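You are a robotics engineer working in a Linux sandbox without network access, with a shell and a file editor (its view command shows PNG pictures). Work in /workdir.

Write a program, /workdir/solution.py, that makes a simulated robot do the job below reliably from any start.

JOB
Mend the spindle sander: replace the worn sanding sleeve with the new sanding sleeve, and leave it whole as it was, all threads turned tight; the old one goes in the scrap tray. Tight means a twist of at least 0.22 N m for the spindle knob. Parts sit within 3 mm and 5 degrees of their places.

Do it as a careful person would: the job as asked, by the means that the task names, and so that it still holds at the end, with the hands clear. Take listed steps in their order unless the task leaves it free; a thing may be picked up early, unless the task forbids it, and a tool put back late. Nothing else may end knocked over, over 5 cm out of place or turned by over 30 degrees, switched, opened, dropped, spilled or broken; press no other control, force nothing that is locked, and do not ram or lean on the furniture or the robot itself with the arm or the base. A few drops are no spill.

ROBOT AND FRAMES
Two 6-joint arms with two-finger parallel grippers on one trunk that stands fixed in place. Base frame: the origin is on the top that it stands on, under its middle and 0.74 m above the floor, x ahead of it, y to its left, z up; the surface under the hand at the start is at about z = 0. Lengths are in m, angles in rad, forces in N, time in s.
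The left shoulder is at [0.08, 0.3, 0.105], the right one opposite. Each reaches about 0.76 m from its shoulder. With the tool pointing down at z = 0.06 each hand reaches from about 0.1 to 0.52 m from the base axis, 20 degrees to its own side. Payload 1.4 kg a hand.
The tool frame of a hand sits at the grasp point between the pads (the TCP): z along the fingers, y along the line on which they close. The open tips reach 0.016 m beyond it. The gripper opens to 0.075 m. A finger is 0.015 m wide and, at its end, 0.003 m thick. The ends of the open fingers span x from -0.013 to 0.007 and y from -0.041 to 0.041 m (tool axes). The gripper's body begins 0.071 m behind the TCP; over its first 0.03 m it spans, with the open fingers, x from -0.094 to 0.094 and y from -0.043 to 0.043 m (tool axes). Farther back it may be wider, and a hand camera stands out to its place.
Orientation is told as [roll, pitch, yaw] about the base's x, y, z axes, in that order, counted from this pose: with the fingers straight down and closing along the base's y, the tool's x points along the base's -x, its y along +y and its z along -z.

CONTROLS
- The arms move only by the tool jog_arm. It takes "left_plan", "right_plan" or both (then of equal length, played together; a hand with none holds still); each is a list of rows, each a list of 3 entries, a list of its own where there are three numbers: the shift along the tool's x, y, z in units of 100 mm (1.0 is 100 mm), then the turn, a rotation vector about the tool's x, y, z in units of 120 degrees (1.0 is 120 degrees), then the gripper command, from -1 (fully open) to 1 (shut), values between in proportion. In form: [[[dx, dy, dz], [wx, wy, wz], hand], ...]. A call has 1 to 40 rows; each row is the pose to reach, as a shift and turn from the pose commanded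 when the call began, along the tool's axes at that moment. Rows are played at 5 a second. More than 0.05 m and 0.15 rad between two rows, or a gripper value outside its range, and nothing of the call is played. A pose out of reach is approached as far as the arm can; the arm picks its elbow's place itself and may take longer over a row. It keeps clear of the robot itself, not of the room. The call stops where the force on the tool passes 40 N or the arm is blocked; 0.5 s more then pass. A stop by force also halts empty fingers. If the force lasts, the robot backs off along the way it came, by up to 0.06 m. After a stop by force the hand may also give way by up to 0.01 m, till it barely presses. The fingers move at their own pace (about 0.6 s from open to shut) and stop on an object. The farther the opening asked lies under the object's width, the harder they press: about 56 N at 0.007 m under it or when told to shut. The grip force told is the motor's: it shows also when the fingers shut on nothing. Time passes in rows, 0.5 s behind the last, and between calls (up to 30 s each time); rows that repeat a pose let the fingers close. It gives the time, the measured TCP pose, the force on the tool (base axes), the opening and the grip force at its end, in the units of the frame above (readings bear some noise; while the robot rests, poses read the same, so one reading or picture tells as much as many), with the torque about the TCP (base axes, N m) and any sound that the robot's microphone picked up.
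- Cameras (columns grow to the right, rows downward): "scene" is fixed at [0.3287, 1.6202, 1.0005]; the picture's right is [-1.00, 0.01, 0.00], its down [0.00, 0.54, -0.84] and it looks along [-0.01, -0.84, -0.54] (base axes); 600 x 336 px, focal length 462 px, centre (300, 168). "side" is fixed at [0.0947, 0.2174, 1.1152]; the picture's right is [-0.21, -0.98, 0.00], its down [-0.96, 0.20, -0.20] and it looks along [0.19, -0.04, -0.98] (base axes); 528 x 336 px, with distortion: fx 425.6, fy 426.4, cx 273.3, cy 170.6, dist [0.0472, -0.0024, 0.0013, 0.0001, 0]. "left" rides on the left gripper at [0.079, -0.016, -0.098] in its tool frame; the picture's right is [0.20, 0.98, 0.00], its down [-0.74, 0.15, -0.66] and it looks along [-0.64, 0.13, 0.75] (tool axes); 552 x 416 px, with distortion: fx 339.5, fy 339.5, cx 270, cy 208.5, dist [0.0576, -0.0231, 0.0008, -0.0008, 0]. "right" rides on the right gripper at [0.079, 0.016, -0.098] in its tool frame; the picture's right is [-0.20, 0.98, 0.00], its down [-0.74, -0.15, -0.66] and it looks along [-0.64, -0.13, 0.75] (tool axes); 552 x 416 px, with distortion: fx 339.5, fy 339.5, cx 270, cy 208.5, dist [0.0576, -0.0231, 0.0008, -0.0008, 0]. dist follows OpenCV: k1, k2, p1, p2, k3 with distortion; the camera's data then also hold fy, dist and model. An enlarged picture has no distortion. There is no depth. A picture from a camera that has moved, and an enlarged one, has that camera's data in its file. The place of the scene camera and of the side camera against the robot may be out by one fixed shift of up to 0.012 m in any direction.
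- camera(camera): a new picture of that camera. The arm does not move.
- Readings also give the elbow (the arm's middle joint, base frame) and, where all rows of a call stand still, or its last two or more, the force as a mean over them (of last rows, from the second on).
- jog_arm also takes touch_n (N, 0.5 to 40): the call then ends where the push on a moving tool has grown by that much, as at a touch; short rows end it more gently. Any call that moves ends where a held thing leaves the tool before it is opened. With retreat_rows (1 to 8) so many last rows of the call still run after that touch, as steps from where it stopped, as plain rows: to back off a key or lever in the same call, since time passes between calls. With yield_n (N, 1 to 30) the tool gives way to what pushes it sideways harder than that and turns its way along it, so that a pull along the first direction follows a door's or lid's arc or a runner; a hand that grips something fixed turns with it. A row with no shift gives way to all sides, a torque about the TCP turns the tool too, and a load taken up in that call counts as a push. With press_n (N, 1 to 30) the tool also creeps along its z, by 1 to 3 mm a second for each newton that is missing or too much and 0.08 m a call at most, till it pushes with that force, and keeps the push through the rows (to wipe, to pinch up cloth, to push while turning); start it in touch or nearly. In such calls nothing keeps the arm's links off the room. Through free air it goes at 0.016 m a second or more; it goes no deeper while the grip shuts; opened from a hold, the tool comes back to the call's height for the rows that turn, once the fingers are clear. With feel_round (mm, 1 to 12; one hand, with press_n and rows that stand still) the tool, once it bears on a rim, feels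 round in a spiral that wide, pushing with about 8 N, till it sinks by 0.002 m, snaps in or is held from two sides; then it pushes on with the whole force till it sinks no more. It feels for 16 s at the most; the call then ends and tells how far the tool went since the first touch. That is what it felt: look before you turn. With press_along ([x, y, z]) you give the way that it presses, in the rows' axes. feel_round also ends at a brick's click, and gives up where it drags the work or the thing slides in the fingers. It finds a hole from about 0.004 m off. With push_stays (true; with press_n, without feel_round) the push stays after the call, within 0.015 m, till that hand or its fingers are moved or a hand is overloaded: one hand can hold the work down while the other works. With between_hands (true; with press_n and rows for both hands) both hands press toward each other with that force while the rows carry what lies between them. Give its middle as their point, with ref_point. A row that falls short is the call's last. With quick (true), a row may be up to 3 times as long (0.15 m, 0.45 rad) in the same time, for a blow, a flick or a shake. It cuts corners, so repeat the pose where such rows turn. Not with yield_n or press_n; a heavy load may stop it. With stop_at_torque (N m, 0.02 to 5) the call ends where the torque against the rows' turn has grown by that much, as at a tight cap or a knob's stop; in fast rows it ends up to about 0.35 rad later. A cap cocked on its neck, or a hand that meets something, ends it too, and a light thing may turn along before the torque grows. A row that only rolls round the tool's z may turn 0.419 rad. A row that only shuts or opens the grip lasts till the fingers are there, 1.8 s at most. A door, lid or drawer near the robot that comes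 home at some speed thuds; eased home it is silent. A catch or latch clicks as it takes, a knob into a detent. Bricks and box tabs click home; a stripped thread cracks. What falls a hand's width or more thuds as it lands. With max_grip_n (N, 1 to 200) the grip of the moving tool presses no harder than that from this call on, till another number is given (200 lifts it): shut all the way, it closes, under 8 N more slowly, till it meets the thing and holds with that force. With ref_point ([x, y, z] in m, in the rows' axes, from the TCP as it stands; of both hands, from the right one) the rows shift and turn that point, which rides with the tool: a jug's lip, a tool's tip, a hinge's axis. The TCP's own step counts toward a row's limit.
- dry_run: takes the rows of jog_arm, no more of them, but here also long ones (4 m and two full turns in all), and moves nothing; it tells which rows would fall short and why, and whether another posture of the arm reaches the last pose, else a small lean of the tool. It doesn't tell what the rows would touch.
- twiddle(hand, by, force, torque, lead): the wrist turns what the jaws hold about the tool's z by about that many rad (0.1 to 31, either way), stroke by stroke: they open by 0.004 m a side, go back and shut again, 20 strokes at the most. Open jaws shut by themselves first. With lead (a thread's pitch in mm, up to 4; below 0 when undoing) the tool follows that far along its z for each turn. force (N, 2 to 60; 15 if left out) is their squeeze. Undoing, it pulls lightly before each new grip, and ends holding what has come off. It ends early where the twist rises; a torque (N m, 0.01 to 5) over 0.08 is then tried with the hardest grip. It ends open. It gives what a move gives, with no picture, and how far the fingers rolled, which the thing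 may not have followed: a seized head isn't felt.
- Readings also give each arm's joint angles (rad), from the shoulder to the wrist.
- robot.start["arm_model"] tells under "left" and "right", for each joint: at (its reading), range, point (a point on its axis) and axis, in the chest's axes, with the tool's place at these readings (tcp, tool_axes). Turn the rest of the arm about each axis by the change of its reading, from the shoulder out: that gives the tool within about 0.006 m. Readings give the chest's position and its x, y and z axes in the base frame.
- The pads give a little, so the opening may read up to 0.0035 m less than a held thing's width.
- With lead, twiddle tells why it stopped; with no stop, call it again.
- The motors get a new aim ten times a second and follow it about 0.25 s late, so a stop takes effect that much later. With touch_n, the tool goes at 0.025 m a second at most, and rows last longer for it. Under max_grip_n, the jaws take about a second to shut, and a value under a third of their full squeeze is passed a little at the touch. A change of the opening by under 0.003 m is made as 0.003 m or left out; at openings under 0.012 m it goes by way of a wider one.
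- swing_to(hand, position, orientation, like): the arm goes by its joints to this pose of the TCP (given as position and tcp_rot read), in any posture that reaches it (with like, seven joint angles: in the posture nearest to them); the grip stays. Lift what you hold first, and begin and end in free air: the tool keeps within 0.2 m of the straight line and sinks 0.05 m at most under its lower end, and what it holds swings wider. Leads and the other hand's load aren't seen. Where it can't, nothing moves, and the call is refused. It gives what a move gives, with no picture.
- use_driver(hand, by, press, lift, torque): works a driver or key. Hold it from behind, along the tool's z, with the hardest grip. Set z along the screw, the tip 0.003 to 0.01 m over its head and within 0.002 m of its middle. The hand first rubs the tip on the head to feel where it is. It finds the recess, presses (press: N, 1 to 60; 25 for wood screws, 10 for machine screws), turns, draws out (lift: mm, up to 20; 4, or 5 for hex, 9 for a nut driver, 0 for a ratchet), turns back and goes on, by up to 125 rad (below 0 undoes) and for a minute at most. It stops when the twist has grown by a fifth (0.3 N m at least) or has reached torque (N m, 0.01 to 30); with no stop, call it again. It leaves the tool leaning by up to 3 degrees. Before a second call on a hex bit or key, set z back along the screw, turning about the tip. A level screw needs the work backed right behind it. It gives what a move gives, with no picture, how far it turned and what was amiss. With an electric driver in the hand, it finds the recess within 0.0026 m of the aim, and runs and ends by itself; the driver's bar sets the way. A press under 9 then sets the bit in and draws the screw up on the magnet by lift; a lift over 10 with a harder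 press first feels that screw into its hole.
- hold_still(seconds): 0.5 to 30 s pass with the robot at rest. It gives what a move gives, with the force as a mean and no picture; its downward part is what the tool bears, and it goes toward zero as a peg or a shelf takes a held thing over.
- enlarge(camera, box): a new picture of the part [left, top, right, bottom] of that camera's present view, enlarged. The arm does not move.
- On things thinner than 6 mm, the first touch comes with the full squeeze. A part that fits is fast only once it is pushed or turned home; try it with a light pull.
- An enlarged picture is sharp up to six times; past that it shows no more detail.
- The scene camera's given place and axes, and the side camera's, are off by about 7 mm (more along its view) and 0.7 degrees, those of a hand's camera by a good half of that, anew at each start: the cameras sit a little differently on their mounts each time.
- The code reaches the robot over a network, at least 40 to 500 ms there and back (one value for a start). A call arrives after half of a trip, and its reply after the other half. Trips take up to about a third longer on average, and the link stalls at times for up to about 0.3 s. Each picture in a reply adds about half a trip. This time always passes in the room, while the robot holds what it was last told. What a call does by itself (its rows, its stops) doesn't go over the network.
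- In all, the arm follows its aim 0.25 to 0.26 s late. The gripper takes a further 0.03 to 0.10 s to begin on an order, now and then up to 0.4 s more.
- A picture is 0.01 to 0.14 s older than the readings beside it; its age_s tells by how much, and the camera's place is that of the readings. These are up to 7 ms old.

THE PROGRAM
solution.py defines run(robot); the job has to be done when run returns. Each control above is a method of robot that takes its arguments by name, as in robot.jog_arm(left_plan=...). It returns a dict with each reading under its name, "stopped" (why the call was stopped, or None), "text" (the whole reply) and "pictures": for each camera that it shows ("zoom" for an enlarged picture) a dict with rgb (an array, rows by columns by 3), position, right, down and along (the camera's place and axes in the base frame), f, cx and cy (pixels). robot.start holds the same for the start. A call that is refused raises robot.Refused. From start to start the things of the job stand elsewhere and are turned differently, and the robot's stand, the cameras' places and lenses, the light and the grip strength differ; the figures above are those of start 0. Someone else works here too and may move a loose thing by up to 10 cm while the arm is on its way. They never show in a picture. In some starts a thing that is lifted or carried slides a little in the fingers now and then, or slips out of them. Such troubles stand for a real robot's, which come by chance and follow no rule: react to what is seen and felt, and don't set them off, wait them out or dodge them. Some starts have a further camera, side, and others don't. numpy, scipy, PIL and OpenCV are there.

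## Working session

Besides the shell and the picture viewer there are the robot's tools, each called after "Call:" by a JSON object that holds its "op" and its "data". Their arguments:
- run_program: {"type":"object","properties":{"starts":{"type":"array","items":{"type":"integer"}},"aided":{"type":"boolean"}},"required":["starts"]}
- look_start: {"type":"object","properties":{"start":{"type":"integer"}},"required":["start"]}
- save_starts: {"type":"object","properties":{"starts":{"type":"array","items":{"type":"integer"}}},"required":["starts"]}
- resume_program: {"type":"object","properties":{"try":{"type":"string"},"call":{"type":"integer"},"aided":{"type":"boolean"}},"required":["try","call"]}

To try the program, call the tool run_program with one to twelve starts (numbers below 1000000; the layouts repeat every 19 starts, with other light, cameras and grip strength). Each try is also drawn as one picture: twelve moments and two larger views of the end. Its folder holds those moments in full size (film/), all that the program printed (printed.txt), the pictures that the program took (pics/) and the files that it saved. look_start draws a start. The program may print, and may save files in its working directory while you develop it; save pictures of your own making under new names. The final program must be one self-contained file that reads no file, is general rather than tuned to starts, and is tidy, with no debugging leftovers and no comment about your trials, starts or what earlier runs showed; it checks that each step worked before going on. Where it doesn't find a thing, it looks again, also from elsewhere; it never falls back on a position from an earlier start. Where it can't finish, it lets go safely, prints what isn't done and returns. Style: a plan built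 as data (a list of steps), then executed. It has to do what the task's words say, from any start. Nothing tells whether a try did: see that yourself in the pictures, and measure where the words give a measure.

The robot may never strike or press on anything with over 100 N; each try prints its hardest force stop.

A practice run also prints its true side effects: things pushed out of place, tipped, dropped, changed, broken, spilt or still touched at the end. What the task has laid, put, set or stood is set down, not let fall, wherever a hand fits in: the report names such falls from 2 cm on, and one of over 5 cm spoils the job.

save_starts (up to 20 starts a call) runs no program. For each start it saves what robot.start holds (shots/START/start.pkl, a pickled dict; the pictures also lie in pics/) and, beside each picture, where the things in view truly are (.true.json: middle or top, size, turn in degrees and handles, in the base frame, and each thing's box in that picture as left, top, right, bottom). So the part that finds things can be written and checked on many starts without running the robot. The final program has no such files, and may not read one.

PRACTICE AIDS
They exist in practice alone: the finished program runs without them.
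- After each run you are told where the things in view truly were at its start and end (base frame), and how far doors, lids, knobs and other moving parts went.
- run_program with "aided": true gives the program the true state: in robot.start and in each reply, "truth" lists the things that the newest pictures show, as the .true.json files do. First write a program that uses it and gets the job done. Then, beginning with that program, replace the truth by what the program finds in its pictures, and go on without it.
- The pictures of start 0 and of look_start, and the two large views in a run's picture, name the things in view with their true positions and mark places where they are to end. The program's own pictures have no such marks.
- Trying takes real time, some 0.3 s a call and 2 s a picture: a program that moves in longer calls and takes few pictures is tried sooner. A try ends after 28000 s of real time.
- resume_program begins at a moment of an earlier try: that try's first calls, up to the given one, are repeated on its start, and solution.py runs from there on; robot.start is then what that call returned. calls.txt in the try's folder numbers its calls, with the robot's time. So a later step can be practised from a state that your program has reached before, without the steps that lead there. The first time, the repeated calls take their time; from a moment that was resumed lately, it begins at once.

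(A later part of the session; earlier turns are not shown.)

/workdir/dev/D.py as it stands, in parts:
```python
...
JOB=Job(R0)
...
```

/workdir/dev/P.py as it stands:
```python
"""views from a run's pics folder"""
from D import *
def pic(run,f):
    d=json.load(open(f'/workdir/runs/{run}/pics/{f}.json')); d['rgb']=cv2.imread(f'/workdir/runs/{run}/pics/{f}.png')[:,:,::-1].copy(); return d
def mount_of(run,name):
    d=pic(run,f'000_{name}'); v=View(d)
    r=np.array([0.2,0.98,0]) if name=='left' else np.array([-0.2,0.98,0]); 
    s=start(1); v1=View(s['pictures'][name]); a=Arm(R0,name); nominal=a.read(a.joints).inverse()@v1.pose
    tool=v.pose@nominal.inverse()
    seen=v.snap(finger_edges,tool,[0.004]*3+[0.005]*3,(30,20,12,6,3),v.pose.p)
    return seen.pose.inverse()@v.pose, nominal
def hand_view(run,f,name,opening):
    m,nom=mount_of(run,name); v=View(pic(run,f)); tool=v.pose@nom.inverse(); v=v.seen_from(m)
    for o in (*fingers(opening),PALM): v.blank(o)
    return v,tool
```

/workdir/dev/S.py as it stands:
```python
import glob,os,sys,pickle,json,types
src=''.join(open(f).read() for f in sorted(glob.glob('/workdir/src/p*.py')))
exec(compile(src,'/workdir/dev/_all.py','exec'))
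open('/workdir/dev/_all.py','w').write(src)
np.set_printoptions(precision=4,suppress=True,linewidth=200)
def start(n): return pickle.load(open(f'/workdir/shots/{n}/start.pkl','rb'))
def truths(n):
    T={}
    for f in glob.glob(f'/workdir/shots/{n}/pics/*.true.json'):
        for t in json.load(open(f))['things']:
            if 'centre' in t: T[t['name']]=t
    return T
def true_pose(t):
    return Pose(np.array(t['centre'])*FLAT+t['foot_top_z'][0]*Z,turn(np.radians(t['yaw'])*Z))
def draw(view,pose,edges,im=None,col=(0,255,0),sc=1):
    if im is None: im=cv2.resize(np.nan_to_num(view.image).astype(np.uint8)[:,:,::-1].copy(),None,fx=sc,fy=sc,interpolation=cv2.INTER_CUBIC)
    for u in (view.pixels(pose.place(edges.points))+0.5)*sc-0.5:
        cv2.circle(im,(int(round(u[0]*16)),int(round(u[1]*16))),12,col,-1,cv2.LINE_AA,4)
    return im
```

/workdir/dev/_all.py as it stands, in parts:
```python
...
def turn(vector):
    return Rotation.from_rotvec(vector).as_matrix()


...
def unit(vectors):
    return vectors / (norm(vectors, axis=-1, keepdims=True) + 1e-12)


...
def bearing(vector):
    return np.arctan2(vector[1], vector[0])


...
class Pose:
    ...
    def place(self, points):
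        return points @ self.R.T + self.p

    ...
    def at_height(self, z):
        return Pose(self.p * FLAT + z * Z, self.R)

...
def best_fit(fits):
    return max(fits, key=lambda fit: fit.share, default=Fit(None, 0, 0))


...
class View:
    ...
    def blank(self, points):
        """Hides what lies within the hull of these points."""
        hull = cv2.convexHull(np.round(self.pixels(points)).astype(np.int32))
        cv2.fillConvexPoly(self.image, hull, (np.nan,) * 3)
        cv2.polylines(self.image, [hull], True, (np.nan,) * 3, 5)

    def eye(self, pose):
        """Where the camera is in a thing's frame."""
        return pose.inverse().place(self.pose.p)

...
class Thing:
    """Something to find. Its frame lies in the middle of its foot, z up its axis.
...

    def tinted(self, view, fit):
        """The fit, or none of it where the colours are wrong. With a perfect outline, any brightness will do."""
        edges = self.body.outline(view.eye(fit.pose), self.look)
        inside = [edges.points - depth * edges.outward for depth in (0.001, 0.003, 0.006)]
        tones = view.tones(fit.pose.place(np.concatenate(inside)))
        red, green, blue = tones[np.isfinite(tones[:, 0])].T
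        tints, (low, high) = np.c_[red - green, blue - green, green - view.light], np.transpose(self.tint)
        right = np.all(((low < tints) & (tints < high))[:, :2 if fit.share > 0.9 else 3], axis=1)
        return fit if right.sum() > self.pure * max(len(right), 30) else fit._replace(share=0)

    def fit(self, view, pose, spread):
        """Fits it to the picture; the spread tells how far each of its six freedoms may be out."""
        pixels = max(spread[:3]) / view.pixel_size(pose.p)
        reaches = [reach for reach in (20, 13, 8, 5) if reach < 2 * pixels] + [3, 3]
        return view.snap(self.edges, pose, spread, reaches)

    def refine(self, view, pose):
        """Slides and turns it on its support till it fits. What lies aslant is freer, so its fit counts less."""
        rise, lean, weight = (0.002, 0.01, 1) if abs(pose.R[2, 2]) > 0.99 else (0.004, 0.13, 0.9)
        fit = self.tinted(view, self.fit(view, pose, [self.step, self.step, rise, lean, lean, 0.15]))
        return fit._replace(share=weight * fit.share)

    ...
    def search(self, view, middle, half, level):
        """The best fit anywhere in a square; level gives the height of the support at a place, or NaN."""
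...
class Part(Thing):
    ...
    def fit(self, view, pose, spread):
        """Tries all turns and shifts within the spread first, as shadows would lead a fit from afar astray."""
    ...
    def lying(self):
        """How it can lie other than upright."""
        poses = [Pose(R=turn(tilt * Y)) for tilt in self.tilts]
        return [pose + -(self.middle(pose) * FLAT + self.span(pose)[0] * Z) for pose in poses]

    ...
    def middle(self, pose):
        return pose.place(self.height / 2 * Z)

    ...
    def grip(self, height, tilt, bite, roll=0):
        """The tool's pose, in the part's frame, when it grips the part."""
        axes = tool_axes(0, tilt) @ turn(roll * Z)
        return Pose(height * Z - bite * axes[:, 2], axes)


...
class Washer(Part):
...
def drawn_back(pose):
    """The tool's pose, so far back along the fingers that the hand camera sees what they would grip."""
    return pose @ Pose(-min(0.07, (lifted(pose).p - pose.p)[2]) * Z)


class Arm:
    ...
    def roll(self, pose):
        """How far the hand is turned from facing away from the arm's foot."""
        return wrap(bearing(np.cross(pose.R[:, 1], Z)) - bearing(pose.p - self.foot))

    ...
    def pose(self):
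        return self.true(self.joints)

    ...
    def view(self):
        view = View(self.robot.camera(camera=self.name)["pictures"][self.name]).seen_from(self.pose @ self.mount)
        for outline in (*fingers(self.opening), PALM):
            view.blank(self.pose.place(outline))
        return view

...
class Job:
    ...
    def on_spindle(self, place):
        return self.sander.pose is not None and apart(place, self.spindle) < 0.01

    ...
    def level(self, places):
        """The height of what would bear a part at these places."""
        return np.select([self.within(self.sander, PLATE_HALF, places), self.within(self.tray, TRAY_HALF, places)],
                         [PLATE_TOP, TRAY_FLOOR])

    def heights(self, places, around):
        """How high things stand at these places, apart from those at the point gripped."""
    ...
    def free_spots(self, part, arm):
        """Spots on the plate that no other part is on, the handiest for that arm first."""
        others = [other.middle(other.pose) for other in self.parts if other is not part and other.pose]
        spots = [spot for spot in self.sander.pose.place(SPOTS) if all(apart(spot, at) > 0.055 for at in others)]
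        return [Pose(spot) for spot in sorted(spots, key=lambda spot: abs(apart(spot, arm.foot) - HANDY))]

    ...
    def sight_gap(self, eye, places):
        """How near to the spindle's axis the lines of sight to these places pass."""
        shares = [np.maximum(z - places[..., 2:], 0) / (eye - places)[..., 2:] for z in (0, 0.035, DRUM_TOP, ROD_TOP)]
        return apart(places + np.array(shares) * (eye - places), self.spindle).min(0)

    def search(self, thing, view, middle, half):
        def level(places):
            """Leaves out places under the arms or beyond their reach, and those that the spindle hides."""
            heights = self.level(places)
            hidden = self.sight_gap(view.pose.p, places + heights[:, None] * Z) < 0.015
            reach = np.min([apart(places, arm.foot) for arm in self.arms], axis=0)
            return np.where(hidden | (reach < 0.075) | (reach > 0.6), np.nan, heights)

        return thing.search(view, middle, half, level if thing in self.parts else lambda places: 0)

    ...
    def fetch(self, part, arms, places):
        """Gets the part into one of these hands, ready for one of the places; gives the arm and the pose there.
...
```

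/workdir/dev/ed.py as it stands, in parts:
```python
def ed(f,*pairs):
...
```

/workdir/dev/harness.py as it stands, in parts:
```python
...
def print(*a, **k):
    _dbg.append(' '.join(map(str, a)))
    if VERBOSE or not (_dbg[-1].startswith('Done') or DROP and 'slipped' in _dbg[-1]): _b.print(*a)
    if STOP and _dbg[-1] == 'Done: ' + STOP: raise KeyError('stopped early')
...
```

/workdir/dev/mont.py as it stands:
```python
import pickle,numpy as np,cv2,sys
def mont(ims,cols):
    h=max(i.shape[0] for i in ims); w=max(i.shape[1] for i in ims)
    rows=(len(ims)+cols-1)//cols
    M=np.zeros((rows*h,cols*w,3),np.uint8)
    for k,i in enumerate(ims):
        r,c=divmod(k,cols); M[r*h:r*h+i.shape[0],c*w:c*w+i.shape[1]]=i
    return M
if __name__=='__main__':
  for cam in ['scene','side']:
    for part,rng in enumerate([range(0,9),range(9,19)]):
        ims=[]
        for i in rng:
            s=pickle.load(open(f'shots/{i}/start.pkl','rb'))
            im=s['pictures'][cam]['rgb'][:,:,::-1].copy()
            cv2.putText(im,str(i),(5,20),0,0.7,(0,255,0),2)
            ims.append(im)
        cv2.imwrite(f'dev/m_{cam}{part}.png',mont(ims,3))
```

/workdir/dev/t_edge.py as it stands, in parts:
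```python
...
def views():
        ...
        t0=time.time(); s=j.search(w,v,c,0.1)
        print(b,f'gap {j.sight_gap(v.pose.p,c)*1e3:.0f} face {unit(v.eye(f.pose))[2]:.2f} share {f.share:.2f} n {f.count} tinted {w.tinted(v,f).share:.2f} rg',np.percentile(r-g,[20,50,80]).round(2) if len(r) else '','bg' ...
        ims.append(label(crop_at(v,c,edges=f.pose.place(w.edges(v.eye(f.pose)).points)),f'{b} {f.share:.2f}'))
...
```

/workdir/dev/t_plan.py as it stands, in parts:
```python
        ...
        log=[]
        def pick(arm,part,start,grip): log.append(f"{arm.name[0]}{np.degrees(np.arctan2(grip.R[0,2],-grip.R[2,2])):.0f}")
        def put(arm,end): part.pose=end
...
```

View /workdir/dev/v.png

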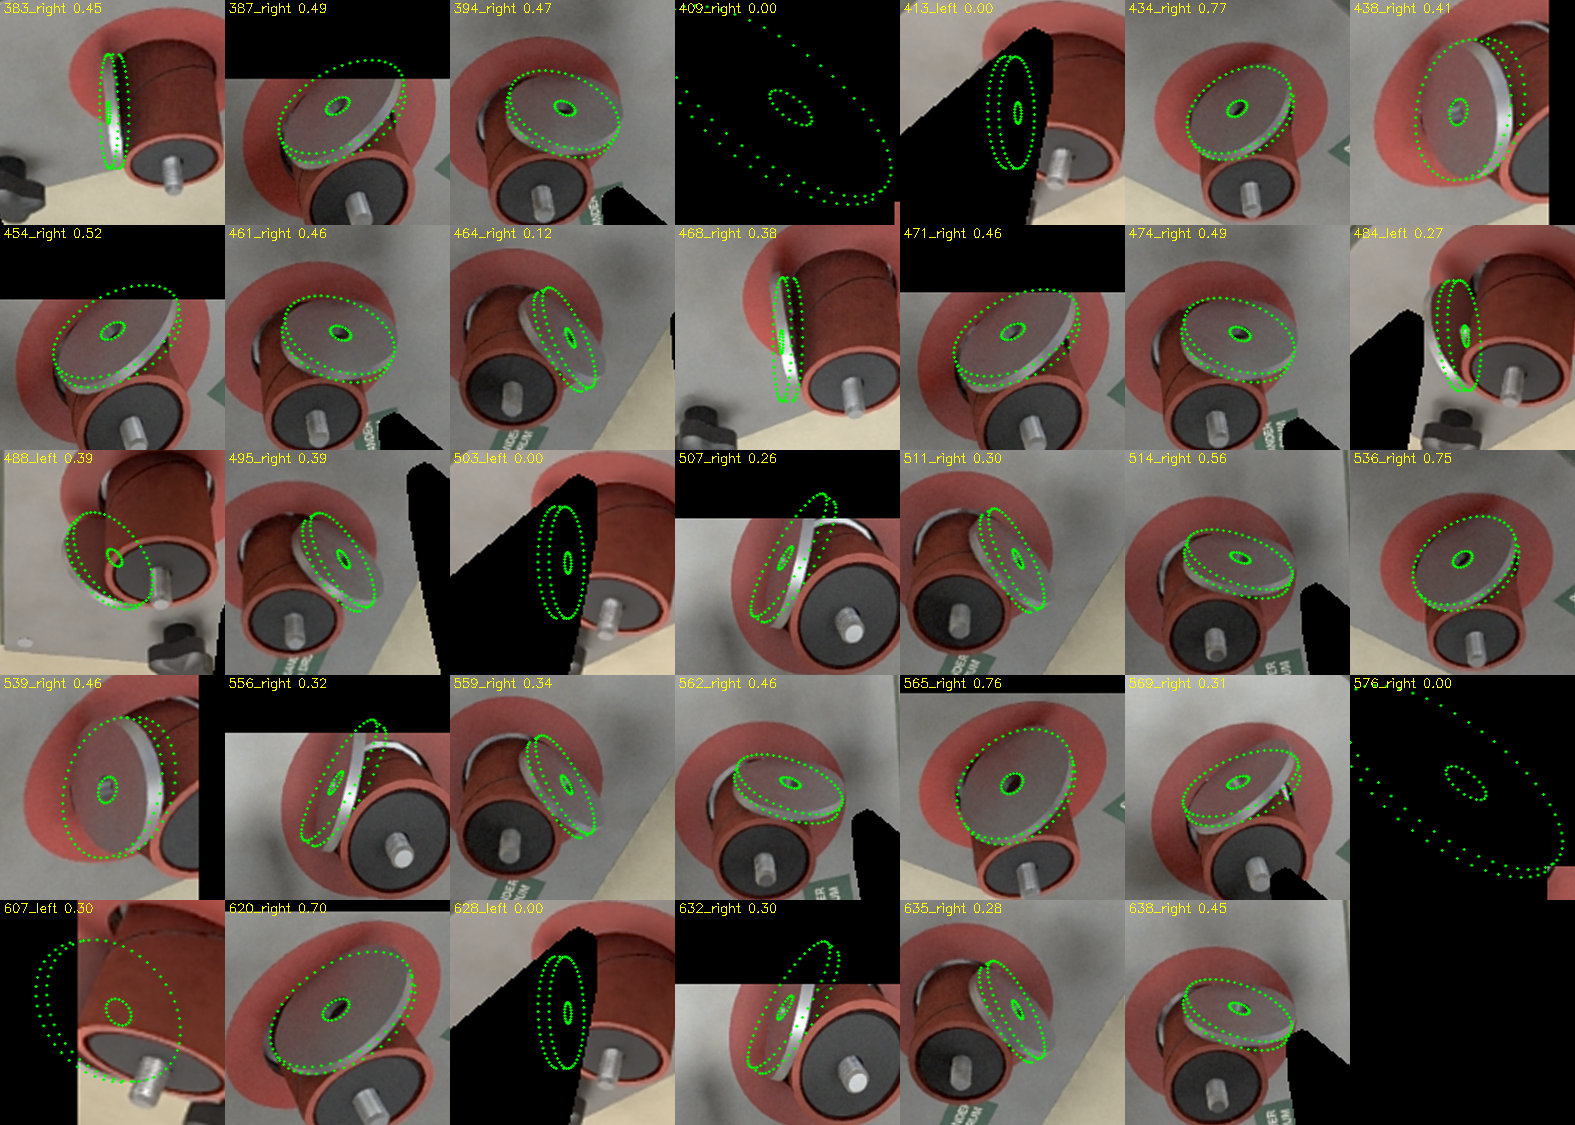

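```bash
cd /workdir; for d in runs/*; do if [ -f $d/printed.txt ] && ! grep -q "^drops" $d/printed.txt; then n=$(grep -h "slipped" $d/printed.txt | sed 's/: the / /; s/ slipped.*//' | tr '\n' ';'); [ -n "$n" ] && echo "$(basename $d) $n"; fi; done; ls runs | cut -c1-3 | uniq -c | tr '\n' ' '; cat dev/t_slip.py; python dev/t_slip.py '04*' 2>&1 | tail -30
```

```text
022_start14 put the washer back washer;
022_start15 put the washer back washer;put the washer back washer;
024_start15 EXP trouble the washer;EXP trouble the washer;
026_start14 lay the washer aside washer;
027_start1 lay the washer aside washer;
028_start0 put the washer back washer;
028_start15 lay the washer aside washer;
028_start6 put the washer back washer;
030_start15 the washer;
032_start26 lay the knob aside knob;
033_start26 lay the knob aside knob;
034_start26 lay the knob aside knob;
036_start1009 lay the washer aside washer;
039_start201 lay the washer aside washer;tighten the knob knob;
039_start221 lay the washer aside washer;
040_start1 put the washer back washer;
041_start2004 lay the washer aside washer;
042_start3016 lay the washer aside washer;put the washer back washer;
      1 002       1 003       3 004       1 007       1 008       1 009       1 010       1 011       1 012       1 013       1 014       1 015       1 016       1 017       1 018       1 019       1 020       4 021      12 022       3 023       1 024      12 025       2 026       3 027      12 028       1 029       1 030      12 031       1 032       1 033       1 034      12 035      12 036       3 037       1 038      12 039      12 040      12 041      12 042 import pickle,glob,re,numpy as np,sys,gc
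for f in sorted(sum((glob.glob(f'/workdir/runs/{g}/debug.txt') for g in sys.argv[1:]),[])):
    T=open(f).read().split('\n'); L=None; closed=0
    for j,l in enumerate(T):
        m=re.search(r'\[(\d+)\] closed (\w+) on (\w+)',l)
        if m: closed,arm,part=int(m[1]),m[2],m[3]; drop=False
        if 'DROP' in l: drop=True
        if 'slipped' in l and not drop:
            L=L or pickle.load(open(f[:-9]+'log.pkl','rb')); p0=np.array(L[closed][2][arm+'_position']); t0=L[closed][2]['time']
            for i in range(closed+1,closed+40):
                r=L[i][2]
                if L[i][0]=='jog_arm' and (r[arm+'_gripper_width']<0.012 or 'left the tool' in str(r['stopped'])): break
            p=np.array(r[arm+'_position']); print(f[14:-10],l[:22],part,'calls',i-closed,'t',round(r['time']-t0,1),'moved',((p-p0)*1e3).round(),len(L[i][1].get(arm+'_plan',[])),str(r['stopped'])[:18])
    del L; gc.collect()
040_start1 put the washer back: t washer calls 6 t 9.8 moved [31. 99. 64.] 3 stopped in row 3 (
```

```bash
cd /workdir; for d in runs/039* runs/040*; do echo -n "$(basename $d | cut -c1-3,10-) "; grep -h "\] hold" $d/debug.txt | sed -E 's/.*hold \[ *([-0-9.]+) +([-0-9.]+) +([-0-9.]+) *\] (\w{3}).* tilt ([0-9.]+) err.*/\4(\1,\3,t\5)/' | cut -c1-24| tr '\n' ' '; echo; done
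```

```text
039200 kno(1.8,21.9,t0.3) was(-0.,10.8,t0.2) wor(-1.,31.7,t2.8) new(-1.2,32.,t1.6) was(0.3,15.7,t0.5) kno(-0.2,21.4,t0.8) 
039201 kno(0.3,22.4,t0.8) wor(-1.,32.3,t0.4) new(-1.1,31.3,t0.4) was(1.5,16.1,t0.5) kno(-0.2,21.3,t0.4) 
039202 kno(1.2,21.,t0.3) was(0.3,11.6,t0.1) wor(0.6,29.2,t4.5) new(-0.3,30.5,t0.3) was(0.6,15.6,t0.6) kno(-0.7,21.1,t0.8) 
039203 kno(2.2,22.2,t0.9) was(-0.1,11.2,t0.2) wor(1.1,32.3,t0.5) new(-0.9,32.7,t0.7) was(1.4,16.1,t0.2) kno(0.8,20.4,t0.4) 
039204 kno(0.5,22.9,t0.7) was(0.2,11.,t0.3) wor(-0.6,32.,t0.3) new(-0.6,33.7,t0.2) was(2.,16.2,t0.4) kno(0.3,21.3,t0.3) 
039205 kno(0.9,22.1,t0.1) was(0.3,10.6,t0.4) wor(0.9,32.6,t0.5) new(-1.1,33.7,t0.8) was(0.7,15.6,t0.3) kno(0.2,21.7,t0.3) 
039206 kno(0.4,22.1,t0.4) was(-0.8,11.6,t0.5) wor(-0.9,31.9,t0.7) new(0.2,31.4,t0.2) was(-0.7,15.8,t0.7) kno(-1.6,21.4,t0.6) 
039209 kno(0.6,22.3,t0.5) was(0.1,12.8,t0.2) wor(0.2,33.3,t0.4) new(0.1,32.7,t0.4) was(1.2,16.2,t0.9) kno(0.2,21.4,t0.5) 
039213 kno(-0.6,22.9,t1.3) was(-0.5,13.1,t0.2) wor(-1.,32.9,t0.2) new(1.4,33.3,t0.4) was(1.5,16.2,t0.9) kno(-0.3,21.1,t1.1) 
039215 kno(1.,22.5,t0.3) was(-0.7,11.2,t0.0) wor(0.5,35.9,t0.4) new(-0.6,32.7,t0.3) was(1.,15.9,t0.6) kno(-0.4,20.2,t0.4) 
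039216 kno(-0.6,20.9,t0.6) was(-0.5,11.8,t0.4) wor(-0.8,32.3,t0.8) new(12.9,29.1,t0.7) was(-0.4,15.8,t1.0) kno(-0.9,20.7,t0.4) 
039221 kno(0.7,22.2,t0.1) wor(-0.2,33.6,t3.1) new(-0.6,31.6,t0.2) was(-0.2,16.,t0.4) kno(-3.1,27.,t12.2) 
0401 kno(0.1,21.8,t0.4) was(0.4,5.,t0.4) wor(-0.8,34.6,t0.7) new(-0.6,32.4,t0.4) was(0.6,15.8,t0.3) kno(-0.1,22.7,t0.7) 
0401009 kno(1.,23.6,t0.6) was(0.,5.,t0.5) wor(-0.1,30.7,t0.6) new(-1.,33.8,t1.1) was(1.1,15.8,t0.2) kno(-1.1,21.9,t0.6) 
04014 kno(0.9,21.,t0.4) was(-0.5,3.8,t0.4) wor(-1.1,30.7,t0.7) new(0.,34.,t0.6) was(0.,15.8,t0.6) kno(0.3,19.9,t0.4) 
04015 kno(1.5,22.7,t0.2) was(0.2,15.2,t0.3) wor(-1.,32.3,t0.2) new(0.7,33.5,t0.4) was(0.2,16.1,t0.1) kno(1.2,21.9,t0.8) 
040201 kno(1.,21.9,t0.3) was(-0.1,4.7,t0.7) wor(-0.6,32.7,t0.2) new(-1.,32.6,t0.8) was(1.6,14.6,t2.1) was(0.8,15.6,t0.6) kno(0.1,21.,t0.5) 
04021 kno(1.2,21.5,t0.8) was(-0.2,5.,t0.4) wor(-1.3,30.9,t0.3) new(-0.6,32.5,t0.7) was(0.5,15.9,t0.2) kno(-0.,22.4,t2.7) 
04022 kno(1.4,22.3,t0.6) was(-0.7,4.6,t0.2) wor(-1.6,32.3,t0.8) new(-1.1,36.9,t0.4) was(0.4,16.,t0.2) kno(-0.3,21.4,t0.1) 
040221 kno(1.,21.6,t0.4) was(-0.4,4.9,t0.3) wor(1.6,30.,t4.1) new(-1.3,31.4,t0.4) was(-0.1,15.7,t0.5) kno(0.1,21.6,t0.8) 
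04023 kno(-0.7,21.8,t1.4) was(-0.9,5.9,t0.7) wor(-0.9,31.6,t0.2) new(1.5,34.7,t0.2) was(0.5,15.6,t0.8) was(0.5,15.6,t0.0) kno(0.3,21.2,t0.6) 
04025 kno(-0.4,23.3,t0.5) was(-0.,5.1,t0.7) wor(0.7,37.2,t0.3) new(-0.8,32.6,t0.6) was(1.,16.,t0.8) was(0.8,16.3,t0.3) kno(-1.1,20.9,t0.6) 
04027 kno(1.1,20.6,t0.2) was(0.3,6.6,t0.1) wor(0.2,32.9,t0.0) new(-0.4,33.9,t1.8) was(-0.5,15.8,t1.1) kno(-0.6,21.6,t1.5) 
04036 kno(0.9,22.4,t0.2) was(-0.,4.4,t0.2) wor(0.1,33.7,t0.5) new(-0.6,34.2,t0.7) was(1.8,15.5,t0.5) kno(0.6,21.5,t0.6) 
```

```bash
cd /workdir/dev; cat ed.py; cat t_false.py; ls data | head -30; cat > t_edge2.py <<'EOF'
from t_edge import *
j=JOB; j.sander.pose=Pose([0.27,-0.035,0]); w=j.washer; w.upset=True; ims=[]
c=np.array([0.254,-0.054,0.037]); log=[]
plain=Thing.tinted
def tinted(self,view,fit):
    f=fit if abs(fit.pose.R[2,2])<0.6 else plain(self,view,fit); log.append((f,plain(self,view,fit).share)); return f
Washer.tinted=tinted
k=int(sys.argv[1])
for b,v in views()[k::2]:
    log.clear(); s=j.search(w,v,c,0.08)
    ok=[(f,t) for f,t in log if abs(unit(v.eye(f.pose))[2])>0.3]
    true=[f for f,t in ok if norm(w.middle(f.pose)-c)<0.008]; false=[(f,t) for f,t in ok if norm(w.middle(f.pose)-c)>=0.008]
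    t=best_fit(true); f,ft=max(false,key=lambda p:p[0].share)
    d=lambda f: f.pose and f'{f.share:.2f} n{f.count} {((w.middle(f.pose)-c)*1e3).round()} tilt {np.degrees(np.arccos(f.pose.R[2,2])):.0f} yaw {np.degrees(bearing(f.pose.R[:,2])):.0f} face {unit(v.eye(f.pose))[2]:.2f}'
    print(b,'TRUE',d(t),'| FALSE',d(f),f'{ft:.2f}',flush=True)
EOF
export OPENBLAS_NUM_THREADS=1; python t_edge2.py 0 > a.txt & python t_edge2.py 1 > b.txt; wait; sort a.txt b.txt
```

```text
def ed(f,*pairs):
    p='/workdir/src/'+f if not f.startswith('/') else f
    import glob
    p=glob.glob(p+'*')[0]; s=open(p).read()
    for pr in pairs:
        if len(pr)==2:
            assert s.count(pr[0])==1,(s.count(pr[0]),pr[0]); s=s.replace(*pr)
        else:
            a=s.index(pr[0]); b=s.index(pr[1],a); s=s[:a]+pr[2]+s[b:]
    open(p,'w').write(s)
from D import *
import time
key=sys.argv[1]; th=getattr(JOB,key); th.upset=bool(os.environ.get('UPSET')); out=[]; step=int(sys.argv[3]) if len(sys.argv)>3 else 3
for i,d in enumerate(samples('*')):
    if i%step or d['load']: continue
    v=view_of(d); j=job_of(d); m=middle_of(d,key); tool=Pose(*d['tool'])
    v.blank(tool.place(PALM))
    fits=[]; f0=Thing.refine
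    def rec(*a,**k): r=f0(*a,**k); fits.append(r); return r
    Thing.refine=rec
    j.search(th,v,tool.p,float(sys.argv[2])); Thing.refine=f0
    fs=[x for x in fits if m is None or apart(th.middle(x.pose),m)>0.012]
    if not fs: continue
    f=best_fit(fs)
    out.append((f.share,label(crop_at(v,th.middle(f.pose),0.05,edges=f.pose.place(th.edges(v.eye(f.pose)).points)),f"{d['run'][9:]} {d['n']} {f.share:.2f}")))
out.sort(key=lambda o:-o[0]); print(len(out),np.percentile([o[0] for o in out],[50,90,97,100]).round(2))
cv2.imwrite(f'v_{key}.png',mont([o[1] for o in out[:16]],8))
022_start0.pkl
022_start1.pkl
022_start12.pkl
022_start14.pkl
022_start15.pkl
022_start18.pkl
022_start2.pkl
022_start3.pkl
022_start4.pkl
022_start5.pkl
022_start6.pkl
022_start7.pkl
026_start14.pkl
026_start2.pkl
027_start1.pkl
027_start14.pkl
027_start2.pkl
383_right TRUE None | FALSE 0.64 n41 [60.  9. -4.] tilt 69 yaw -9 face -0.62 0.00
387_right TRUE 0.94 n63 [-0. -0. -0.] tilt 89 yaw -109 face 0.51 | FALSE 0.53 n39 [-16.  80.   0.] tilt 81 yaw -172 face 0.37 0.00
394_right TRUE 0.87 n80 [-0. -0.  0.] tilt 89 yaw -108 face 0.59 | FALSE 0.48 n23 [-8. 81. -3.] tilt 66 yaw -171 face 0.35 0.00
409_right TRUE None | FALSE 0.59 n28 [-14.  80.  -1.] tilt 78 yaw 20 face -0.39 0.00
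413_left TRUE None | FALSE 0.64 n36 [ 42. -24.  -5.] tilt 30 yaw 70 face 0.74 0.64
434_right TRUE 0.90 n78 [-1. -1.  1.] tilt 90 yaw 72 face -0.59 | FALSE 0.42 n31 [ 60. -76. -22.] tilt 0 yaw -71 face 0.77 0.42
438_right TRUE 0.90 n81 [ 0.  0. -1.] tilt 89 yaw -108 face 0.46 | FALSE 0.55 n40 [-4. -7.  1.] tilt 65 yaw -130 face 0.84 0.00
454_right TRUE 0.94 n69 [-1. -0.  0.] tilt 89 yaw -108 face 0.52 | FALSE 0.48 n25 [ 37. -77.  -2.] tilt 81 yaw 125 face 0.31 0.48
461_right TRUE 0.86 n79 [-0. -0.  0.] tilt 89 yaw -108 face 0.59 | FALSE 0.49 n20 [-9. 80. -3.] tilt 65 yaw -172 face 0.35 0.00
464_right TRUE 0.83 n80 [-0. -0.  0.] tilt 89 yaw -108 face 0.40 | FALSE 0.44 n15 [ 70. -55.   0.] tilt 67 yaw -173 face 0.47 0.44
468_right TRUE None | FALSE 0.45 n25 [ 49. -76. -10.] tilt 32 yaw 126 face 0.89 0.45
471_right TRUE 0.93 n67 [-0. -0. -0.] tilt 89 yaw -108 face 0.52 | FALSE 0.48 n17 [-15.  -0.   1.] tilt 87 yaw -78 face 0.45 0.00
474_right TRUE 0.91 n83 [-0. -1.  0.] tilt 89 yaw -108 face 0.58 | FALSE 0.47 n18 [-10.  78.   1.] tilt 65 yaw -165 face 0.43 0.00
484_left TRUE None | FALSE 0.54 n30 [ 40. -80.   2.] tilt 64 yaw -68 face -0.53 0.00
488_left TRUE None | FALSE 0.64 n26 [ 55. -73.   0.] tilt 67 yaw -52 face -0.52 0.64
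495_right TRUE 0.87 n79 [-0. -1.  0.] tilt 89 yaw -108 face 0.47 | FALSE 0.36 n16 [ 71. -28.   2.] tilt 64 yaw -8 face 0.45 0.36
503_left TRUE None | FALSE 0.71 n40 [ 37. -15.  -4.] tilt 66 yaw -55 face -0.55 0.00
507_right TRUE 0.00 n32 [ 1. -6. -3.] tilt 50 yaw 71 face 0.52 | FALSE 0.57 n39 [ 2. -9. -0.] tilt 68 yaw -112 face 0.51 0.00
511_right TRUE 0.84 n83 [-0. -0. -1.] tilt 89 yaw -108 face 0.38 | FALSE 0.49 n35 [-4. 79.  1.] tilt 85 yaw -23 face 0.50 0.00
514_right TRUE 0.88 n78 [-0. -0. -1.] tilt 88 yaw -110 face 0.48 | FALSE 0.63 n44 [-9. 79.  2.] tilt 65 yaw -171 face 0.40 0.00
536_right TRUE 0.92 n79 [-1. -0. -0.] tilt 91 yaw 71 face -0.60 | FALSE 0.41 n20 [-7. 63. -6.] tilt 71 yaw -143 face 0.86 0.00
539_right TRUE 0.90 n82 [-1. -0. -0.] tilt 89 yaw -108 face 0.45 | FALSE 0.56 n38 [-2. -9.  1.] tilt 65 yaw -122 face 0.79 0.00
556_right TRUE 0.47 n24 [-2. -4.  0.] tilt 56 yaw 89 face 0.47 | FALSE 0.50 n32 [ 2. -9. -2.] tilt 67 yaw -113 face 0.53 0.00
559_right TRUE 0.92 n84 [-1.  0. -2.] tilt 89 yaw -108 face 0.38 | FALSE 0.43 n29 [-21.  79.  -9.] tilt 31 yaw -107 face 0.90 0.43
562_right TRUE 0.86 n81 [-0. -1.  1.] tilt 88 yaw -109 face 0.46 | FALSE 0.61 n46 [-9. 80.  2.] tilt 64 yaw -172 face 0.38 0.00
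565_right TRUE 0.91 n77 [-1. -0. -0.] tilt 89 yaw -108 face 0.72 | FALSE 0.32 n25 [ 58. -74. -21.] tilt 0 yaw 170 face 0.72 0.32
569_right TRUE 0.89 n83 [-0.  0. -1.] tilt 88 yaw -108 face 0.41 | FALSE 0.54 n44 [-14.  82.  -1.] tilt 80 yaw -166 face 0.39 0.00
576_right TRUE None | FALSE 0.49 n19 [-15.  81.   0.] tilt 80 yaw 36 face -0.53 0.00
607_left TRUE None | FALSE 0.54 n40 [ 12. -63.  -1.] tilt 66 yaw 68 face 0.94 0.00
620_right TRUE 0.96 n79 [-1. -1.  0.] tilt 91 yaw 72 face -0.66 | FALSE 0.37 n20 [-12.  72. -17.] tilt 14 yaw -126 face 0.82 0.37
628_left TRUE None | FALSE 0.72 n42 [ 37. -15.  -4.] tilt 67 yaw -55 face -0.55 0.00
632_right TRUE 0.55 n22 [-1. -4. -0.] tilt 54 yaw 89 face 0.49 | FALSE 0.47 n34 [ 50. -84.   1.] tilt 82 yaw 171 face 0.58 0.47
635_right TRUE 0.80 n82 [-0. -1.  1.] tilt 89 yaw -108 face 0.39 | FALSE 0.37 n20 [ 23. -57.   1.] tilt 71 yaw -99 face 0.54 0.37
638_right TRUE 0.91 n81 [-0. -0. -0.] tilt 89 yaw -108 face 0.47 | FALSE 0.52 n33 [-10.  65.  -3.] tilt 68 yaw -167 face 0.40 0.00
```

```bash
cd /workdir/dev; python - <<'EOF'
from ed import ed
ed('p3',('''    def refine(self, view, pose):
        fit = super().refine(view, pose)
''','''    def tinted(self, view, fit):
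        """On its edge it mirrors what is round it, so that a good outline has to do."""
        return fit if abs(fit.pose.R[2, 2]) < 0.6 and fit.share > 0.77 else super().tinted(view, fit)

    def refine(self, view, pose):
        fit = super().refine(view, pose)
'''))
ed('p2',('''        cv2.polylines(self.image, [hull], True, (np.nan,) * 3, 5)
''','''        cv2.polylines(self.image, [hull], True, (np.nan,) * 3, 5)
        self.maps.clear()
'''))
ed('p5',('''        return thing.search(view, middle, half, level if''','''        for other in self.parts:
            if other is not thing and other.pose and not self.on_spindle(other.pose.p):
                view.blank(other.pose.place(other.body.points))
        return thing.search(view, middle, half, level if'''))
EOF
cat > t_lean.py <<'EOF'
from D import *
import time
class Mock:
    Refused=RuntimeError; start=start(1)
    def dry_run(s,**k): return {'text':''}
j=Job(Mock()); j.park=lambda but=None:None
part=j.washer
if os.environ.get('HOLDS'): part.holds=part.holds+eval(os.environ['HOLDS'])
for at,yaw0 in eval(sys.argv[1]):
  j.sander.pose=Pose([*at,0],turn(yaw0*Z)); j.tray.pose=Pose([0.4,at[1]+0.3,0])
  for tilt in (1.55,1.3):
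    out=[]; t0=time.time()
    for yaw in np.arange(0,2*pi,pi/6):
        for p in j.parts: p.pose=None
        j.worn.pose=j.sander.pose.at_height(0.008); j.knob.pose=j.free_spots(j.knob,j.worker)[0]
        part.tilts,keep=[tilt],part.tilts; rest=part.lying()[0]; part.tilts=keep
        part.pose=Pose(j.spindle+0.014*Z,turn(yaw*Z))@(rest+(0.0245+0.0234*np.cos(tilt))*X)
        log=[]
        def pick(arm,part,start,grip):
            back=drawn_back(start@grip); e=(back@arm.mount).p; m=part.middle(start)
            log.append(f"{arm.name[0]}{np.degrees(np.arctan2(grip.R[0,2],-grip.R[2,2])):.0f}"+(f"[f{abs(unit(e-m)@start.R[:,2]):.1f} g{j.sight_gap(e,m)*1e3:.0f}]" if not log else ''))
        def put(arm,end): part.pose=Pose(part.middle(end)).at_height(0.014); log.append(f'({np.degrees(np.arccos(end.R[2,2])):.0f})')
        j.pick,j.put=pick,put
        try: j.fetch(part,[j.worker],[Pose(j.spindle+part.seat*Z)]); out.append(f'{np.degrees(yaw):.0f}:'+''.join(log[:2]))
        except Trouble: out.append(f'{np.degrees(yaw):.0f}:'+''.join(log)+'FAIL')
    print(at,tilt,' '.join(out),f'{time.time()-t0:.0f}s',flush=True)
EOF
export OPENBLAS_NUM_THREADS=1; python t_lean.py "[((0.27,-0.035),0),((0.27,0.165),0)]" > a.txt & HOLDS="[(0.002,pi/2,0.006,0),(0.002,pi/2,0.006,pi)]" python t_lean.py "[((0.27,-0.035),0),((0.27,0.165),0)]" > b.txt; wait; cat a.txt; echo; cat b.txt
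```

```text
(0.27, -0.035) 1.55 0:r-40[f0.9 g25](0) 30:r-40[f0.9 g25](0) 60:r-40[f0.9 g25](0) 90:l-40[f1.0 g25](0) 120:r57[f0.2 g18](0) 150:r57[f0.2 g18](0) 180:r-40[f0.9 g25](0) 210:r-40[f0.9 g25](0) 240:r-40[f0.9 g25](0) 270:r-40[f0.9 g25](0) 300:r-40[f0.9 g25](0) 330:r-40[f0.9 g25](0) 2s
(0.27, -0.035) 1.3 0:l57[f0.1 g16](0) 30:l57[f0.1 g26](0) 60:l23[f0.7 g31](0) 90:l-23[f1.0 g31](0) 120:r57[f0.2 g14](0) 150:r-40[f0.9 g31](0) 180:r23[f0.7 g31] 210:r-23[f1.0 g31] 240:r-23[f1.0 g31] 270:r-23[f1.0 g31] 300:r-23[f1.0 g31] 330:r57[f0.2 g28](0) 2s
(0.27, 0.165) 1.55 0:l-40[f1.0 g25](0) 30:l-40[f1.0 g25](0) 60:l57[f0.1 g25](0) 90:l-40[f1.0 g25](0) 120:l-40[f1.0 g25](0) 150:l-40[f1.0 g25](0) 180:l-40[f1.0 g25](0) 210:l-40[f1.0 g25](0) 240:l57[f0.1 g25](0) 270:l-40[f1.0 g25](0) 300:l-40[f1.0 g25](0) 330:l-40[f1.0 g25](0) 3s
(0.27, 0.165) 1.3 0:r57[f0.2 g14](0) 30:l57[f0.1 g26](0) 60:l40[f0.4 g31](0) 90:l23[f0.7 g31] 120:l-23[f1.0 g31] 150:l-23[f1.0 g31] 180:l-23[f1.0 g31] 210:l-40[f1.0 g31](0) 240:l40[f0.4 g31](0) 270:l57[f0.1 g26](0) 300:r23[f0.7 g31](0) 330:FAIL 3s

(0.27, -0.035) 1.55 0:r-40[f0.9 g25](0) 30:r-40[f0.9 g25](0) 60:r-40[f0.9 g25](0) 90:l-40[f1.0 g25](0) 120:r57[f0.2 g18](0) 150:r57[f0.2 g18](0) 180:r-40[f0.9 g25](0) 210:r-40[f0.9 g25](0) 240:r-40[f0.9 g25](0) 270:r-40[f0.9 g25](0) 300:r-40[f0.9 g25](0) 330:r-40[f0.9 g25](0) 3s
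(0.27, -0.035) 1.3 0:l57[f0.1 g16](0) 30:l57[f0.1 g26](0) 60:l23[f0.7 g31](0) 90:l-23[f1.0 g31](0) 120:r57[f0.2 g14](0) 150:r-40[f0.9 g31](0) 180:r23[f0.7 g31] 210:r-23[f1.0 g31] 240:r-23[f1.0 g31] 270:r-23[f1.0 g31] 300:r-23[f1.0 g31] 330:r57[f0.2 g28](0) 3s
(0.27, 0.165) 1.55 0:l-40[f1.0 g25](0) 30:l-40[f1.0 g25](0) 60:l57[f0.1 g25](0) 90:l-40[f1.0 g25](0) 120:l-40[f1.0 g25](0) 150:l-40[f1.0 g25](0) 180:l-40[f1.0 g25](0) 210:l-40[f1.0 g25](0) 240:l57[f0.1 g25](0) 270:l-40[f1.0 g25](0) 300:l-40[f1.0 g25](0) 330:l-40[f1.0 g25](0) 3s
(0.27, 0.165) 1.3 0:r57[f0.2 g14](0) 30:l57[f0.1 g26](0) 60:l40[f0.4 g31](0) 90:l23[f0.7 g31] 120:l-23[f1.0 g31] 150:l-23[f1.0 g31] 180:l-23[f1.0 g31] 210:l-40[f1.0 g31](0) 240:l40[f0.4 g31](0) 270:l57[f0.1 g26](0) 300:r23[f0.7 g31](0) 330:l90[f0.4 g4](32) 3s
```

```bash
cd /workdir/dev; python - <<'EOF'
from ed import ed
ed('p3',('''             *product([0.002], (-0.4, -0.7, 0.7, -1.0, 1.0), [0.013])]''','''             *product([0.002], (-0.4, -0.7, 0.7, -1.0), [0.013]), (0.002, pi / 2, 0.006, pi)]'''))
ed('p5',('''            tool = pose @ grip
            if tool.R[2, 2] > -0.5 or''','''            tool, middle = pose @ grip, part.middle(pose)
            if tool.R[2, 2] > -0.5 or'''),
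('''            back = drawn_back(tool)
            hand =''','''            back = drawn_back(tool)
            if not self.on_spindle(middle) and self.sight_gap((back @ arm.mount).p, middle) < 0.015:
                continue
            hand ='''),
('''self.level(part.middle(pose)[None])[0] - part''','''self.level(middle[None])[0] - part'''),
('''self.heights(hand, part.middle(pose)) - 0.005''','''self.heights(hand, middle) - 0.005'''),
('''has room to grip it so and to lift it, the one nearest that roll."""''','''can see it, grip it so and lift it, the one nearest that roll."""'''))
EOF
sed -i 's/for tilt in (1.55,1.3):/for tilt in (1.55,1.4,1.2):/' t_lean.py
export OPENBLAS_NUM_THREADS=1; python t_lean.py "[((0.27,-0.035),0),((0.27,0.165),0)]" > a.txt & python t_lean.py "[((0.27,-0.135),0),((0.286,-0.187),0.785)]" > b.txt; wait; cat a.txt b.txt | sed 's/\[f/[/g; s/ g/,/g'
```

```text
(0.27, -0.035) 1.55 0:r-40[0.9,25](0) 30:r-40[0.9,25](0) 60:r-40[0.9,25](0) 90:l-40[1.0,25](0) 120:l-40[1.0,25](0) 150:l-40[1.0,25](0) 180:r-40[0.9,25](0) 210:r-40[0.9,25](0) 240:r-40[0.9,25](0) 270:r-40[0.9,25](0) 300:r-40[0.9,25](0) 330:r-40[0.9,25](0) 2s
(0.27, -0.035) 1.4 0:r-40[0.9,28](0) 30:r-40[0.9,28](0) 60:l-23[1.0,28](0) 90:l-23[1.0,28](0) 120:l-23[1.0,28](0) 150:r-40[0.9,28](0) 180:r23[0.7,28] 210:r-23[1.0,28] 240:r-23[1.0,28] 270:r-23[1.0,28] 300:r-40[0.9,28](0) 330:l-40[1.0,28](0) 2s
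(0.27, -0.035) 1.2 0:l90[0.4,33](49) 30:l90[0.4,33](49) 60:l-11[1.0,33](0) 90:l-11[1.0,33](0) 120:l-11[1.0,33](0) 150:r-40[0.9,33](0) 180:r-11[1.0,33] 210:r-11[1.0,33] 240:r-11[1.0,33] 270:r-11[1.0,33] 300:r-23[1.0,33] 330:r90[0.4,33](49) 3s
(0.27, 0.165) 1.55 0:l-40[1.0,25](0) 30:l-40[1.0,25](0) 60:l90[0.4,25](49) 90:l-40[1.0,25](0) 120:l-40[1.0,25](0) 150:l-40[1.0,25](0) 180:l-40[1.0,25](0) 210:l-40[1.0,25](0) 240:r-40[0.9,25](0) 270:l-40[1.0,25](0) 300:l-40[1.0,25](0) 330:l-40[1.0,25](0) 3s
(0.27, 0.165) 1.4 0:l-40[1.0,28](0) 30:l-40[1.0,28](0) 60:l90[0.4,28](49) 90:l-40[1.0,28](0) 120:l-23[1.0,28] 150:l-23[1.0,28] 180:l-23[1.0,28] 210:l-40[1.0,28](0) 240:r-23[1.0,28](0) 270:r-23[1.0,28](0) 300:r-23[1.0,28](0) 330:l-40[1.0,28](0) 3s
(0.27, 0.165) 1.2 0:r90[0.4,33](49) 30:l90[0.4,33](49) 60:l-40[1.0,33](0) 90:l23[0.7,33] 120:l-11[1.0,33] 150:l-11[1.0,33] 180:l-11[1.0,33] 210:l-23[1.0,33] 240:l-40[1.0,33](0) 270:r-11[1.0,33](0) 300:r-11[1.0,33](0) 330:FAIL 3s
(0.27, -0.135) 1.55 0:r-40[0.9,25](0) 30:r-40[0.9,25](0) 60:r-40[0.9,25](0) 90:l-40[1.0,25](0) 120:l-40[1.0,25](0) 150:r-40[0.9,25](0) 180:r-40[0.9,25](0) 210:r-40[0.9,25](0) 240:r-40[0.9,25](0) 270:r-40[0.9,25](0) 300:l-40[1.0,25](0) 330:r-40[0.9,25](0) 3s
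(0.27, -0.135) 1.4 0:r-40[0.9,28](0) 30:r-40[0.9,28](0) 60:l-23[1.0,28](0) 90:l-23[1.0,28](0) 120:l-23[1.0,28](0) 150:r-40[0.9,28](0) 180:r-23[1.0,28] 210:r-23[1.0,28] 240:r-23[1.0,28] 270:r-23[1.0,28] 300:r90[0.4,28](49) 330:l-40[1.0,28](0) 3s
(0.27, -0.135) 1.2 0:l90[0.4,33](49) 30:FAIL 60:l-11[1.0,33](0) 90:l-11[1.0,33](0) 120:r40[0.5,33](0) 150:r23[0.7,33] 180:r-11[1.0,33] 210:r-11[1.0,33] 240:r-11[1.0,33] 270:r-11[1.0,33] 300:r-40[0.9,33](0) 330:r90[0.4,33](49) 3s
(0.286, -0.187) 1.55 0:r-40[0.9,25](0) 30:r-40[0.9,25](0) 60:r-40[0.9,25](0) 90:r-40[0.9,25](0) 120:l-40[1.0,25](0) 150:r-40[0.9,25](0) 180:r-40[0.9,25](0) 210:r-40[0.9,25](0) 240:r-40[0.9,25](0) 270:r-40[0.9,25](0) 300:l-40[1.0,25](0) 330:r-40[0.9,25](0) 3s
(0.286, -0.187) 1.4 0:FAIL 30:r-40[0.9,28](0) 60:r-40[0.9,28](0) 90:l-23[1.0,28](0) 120:l-23[1.0,28](0) 150:r-40[0.9,28](0) 180:r-23[1.0,28] 210:r-23[1.0,28] 240:r-23[1.0,28] 270:r-40[0.9,28](0) 300:r90[0.4,28](49) 330:FAIL 3s
(0.286, -0.187) 1.2 0:FAIL 30:FAIL 60:l-11[1.0,33](0) 90:l-11[1.0,33](0) 120:r-40[0.9,33](0) 150:r23[0.7,33] 180:r-11[1.0,33] 210:r-11[1.0,33] 240:r-11[1.0,33] 270:r-23[1.0,33] 300:r40[0.5,33](0) 330:FAIL 2s
```

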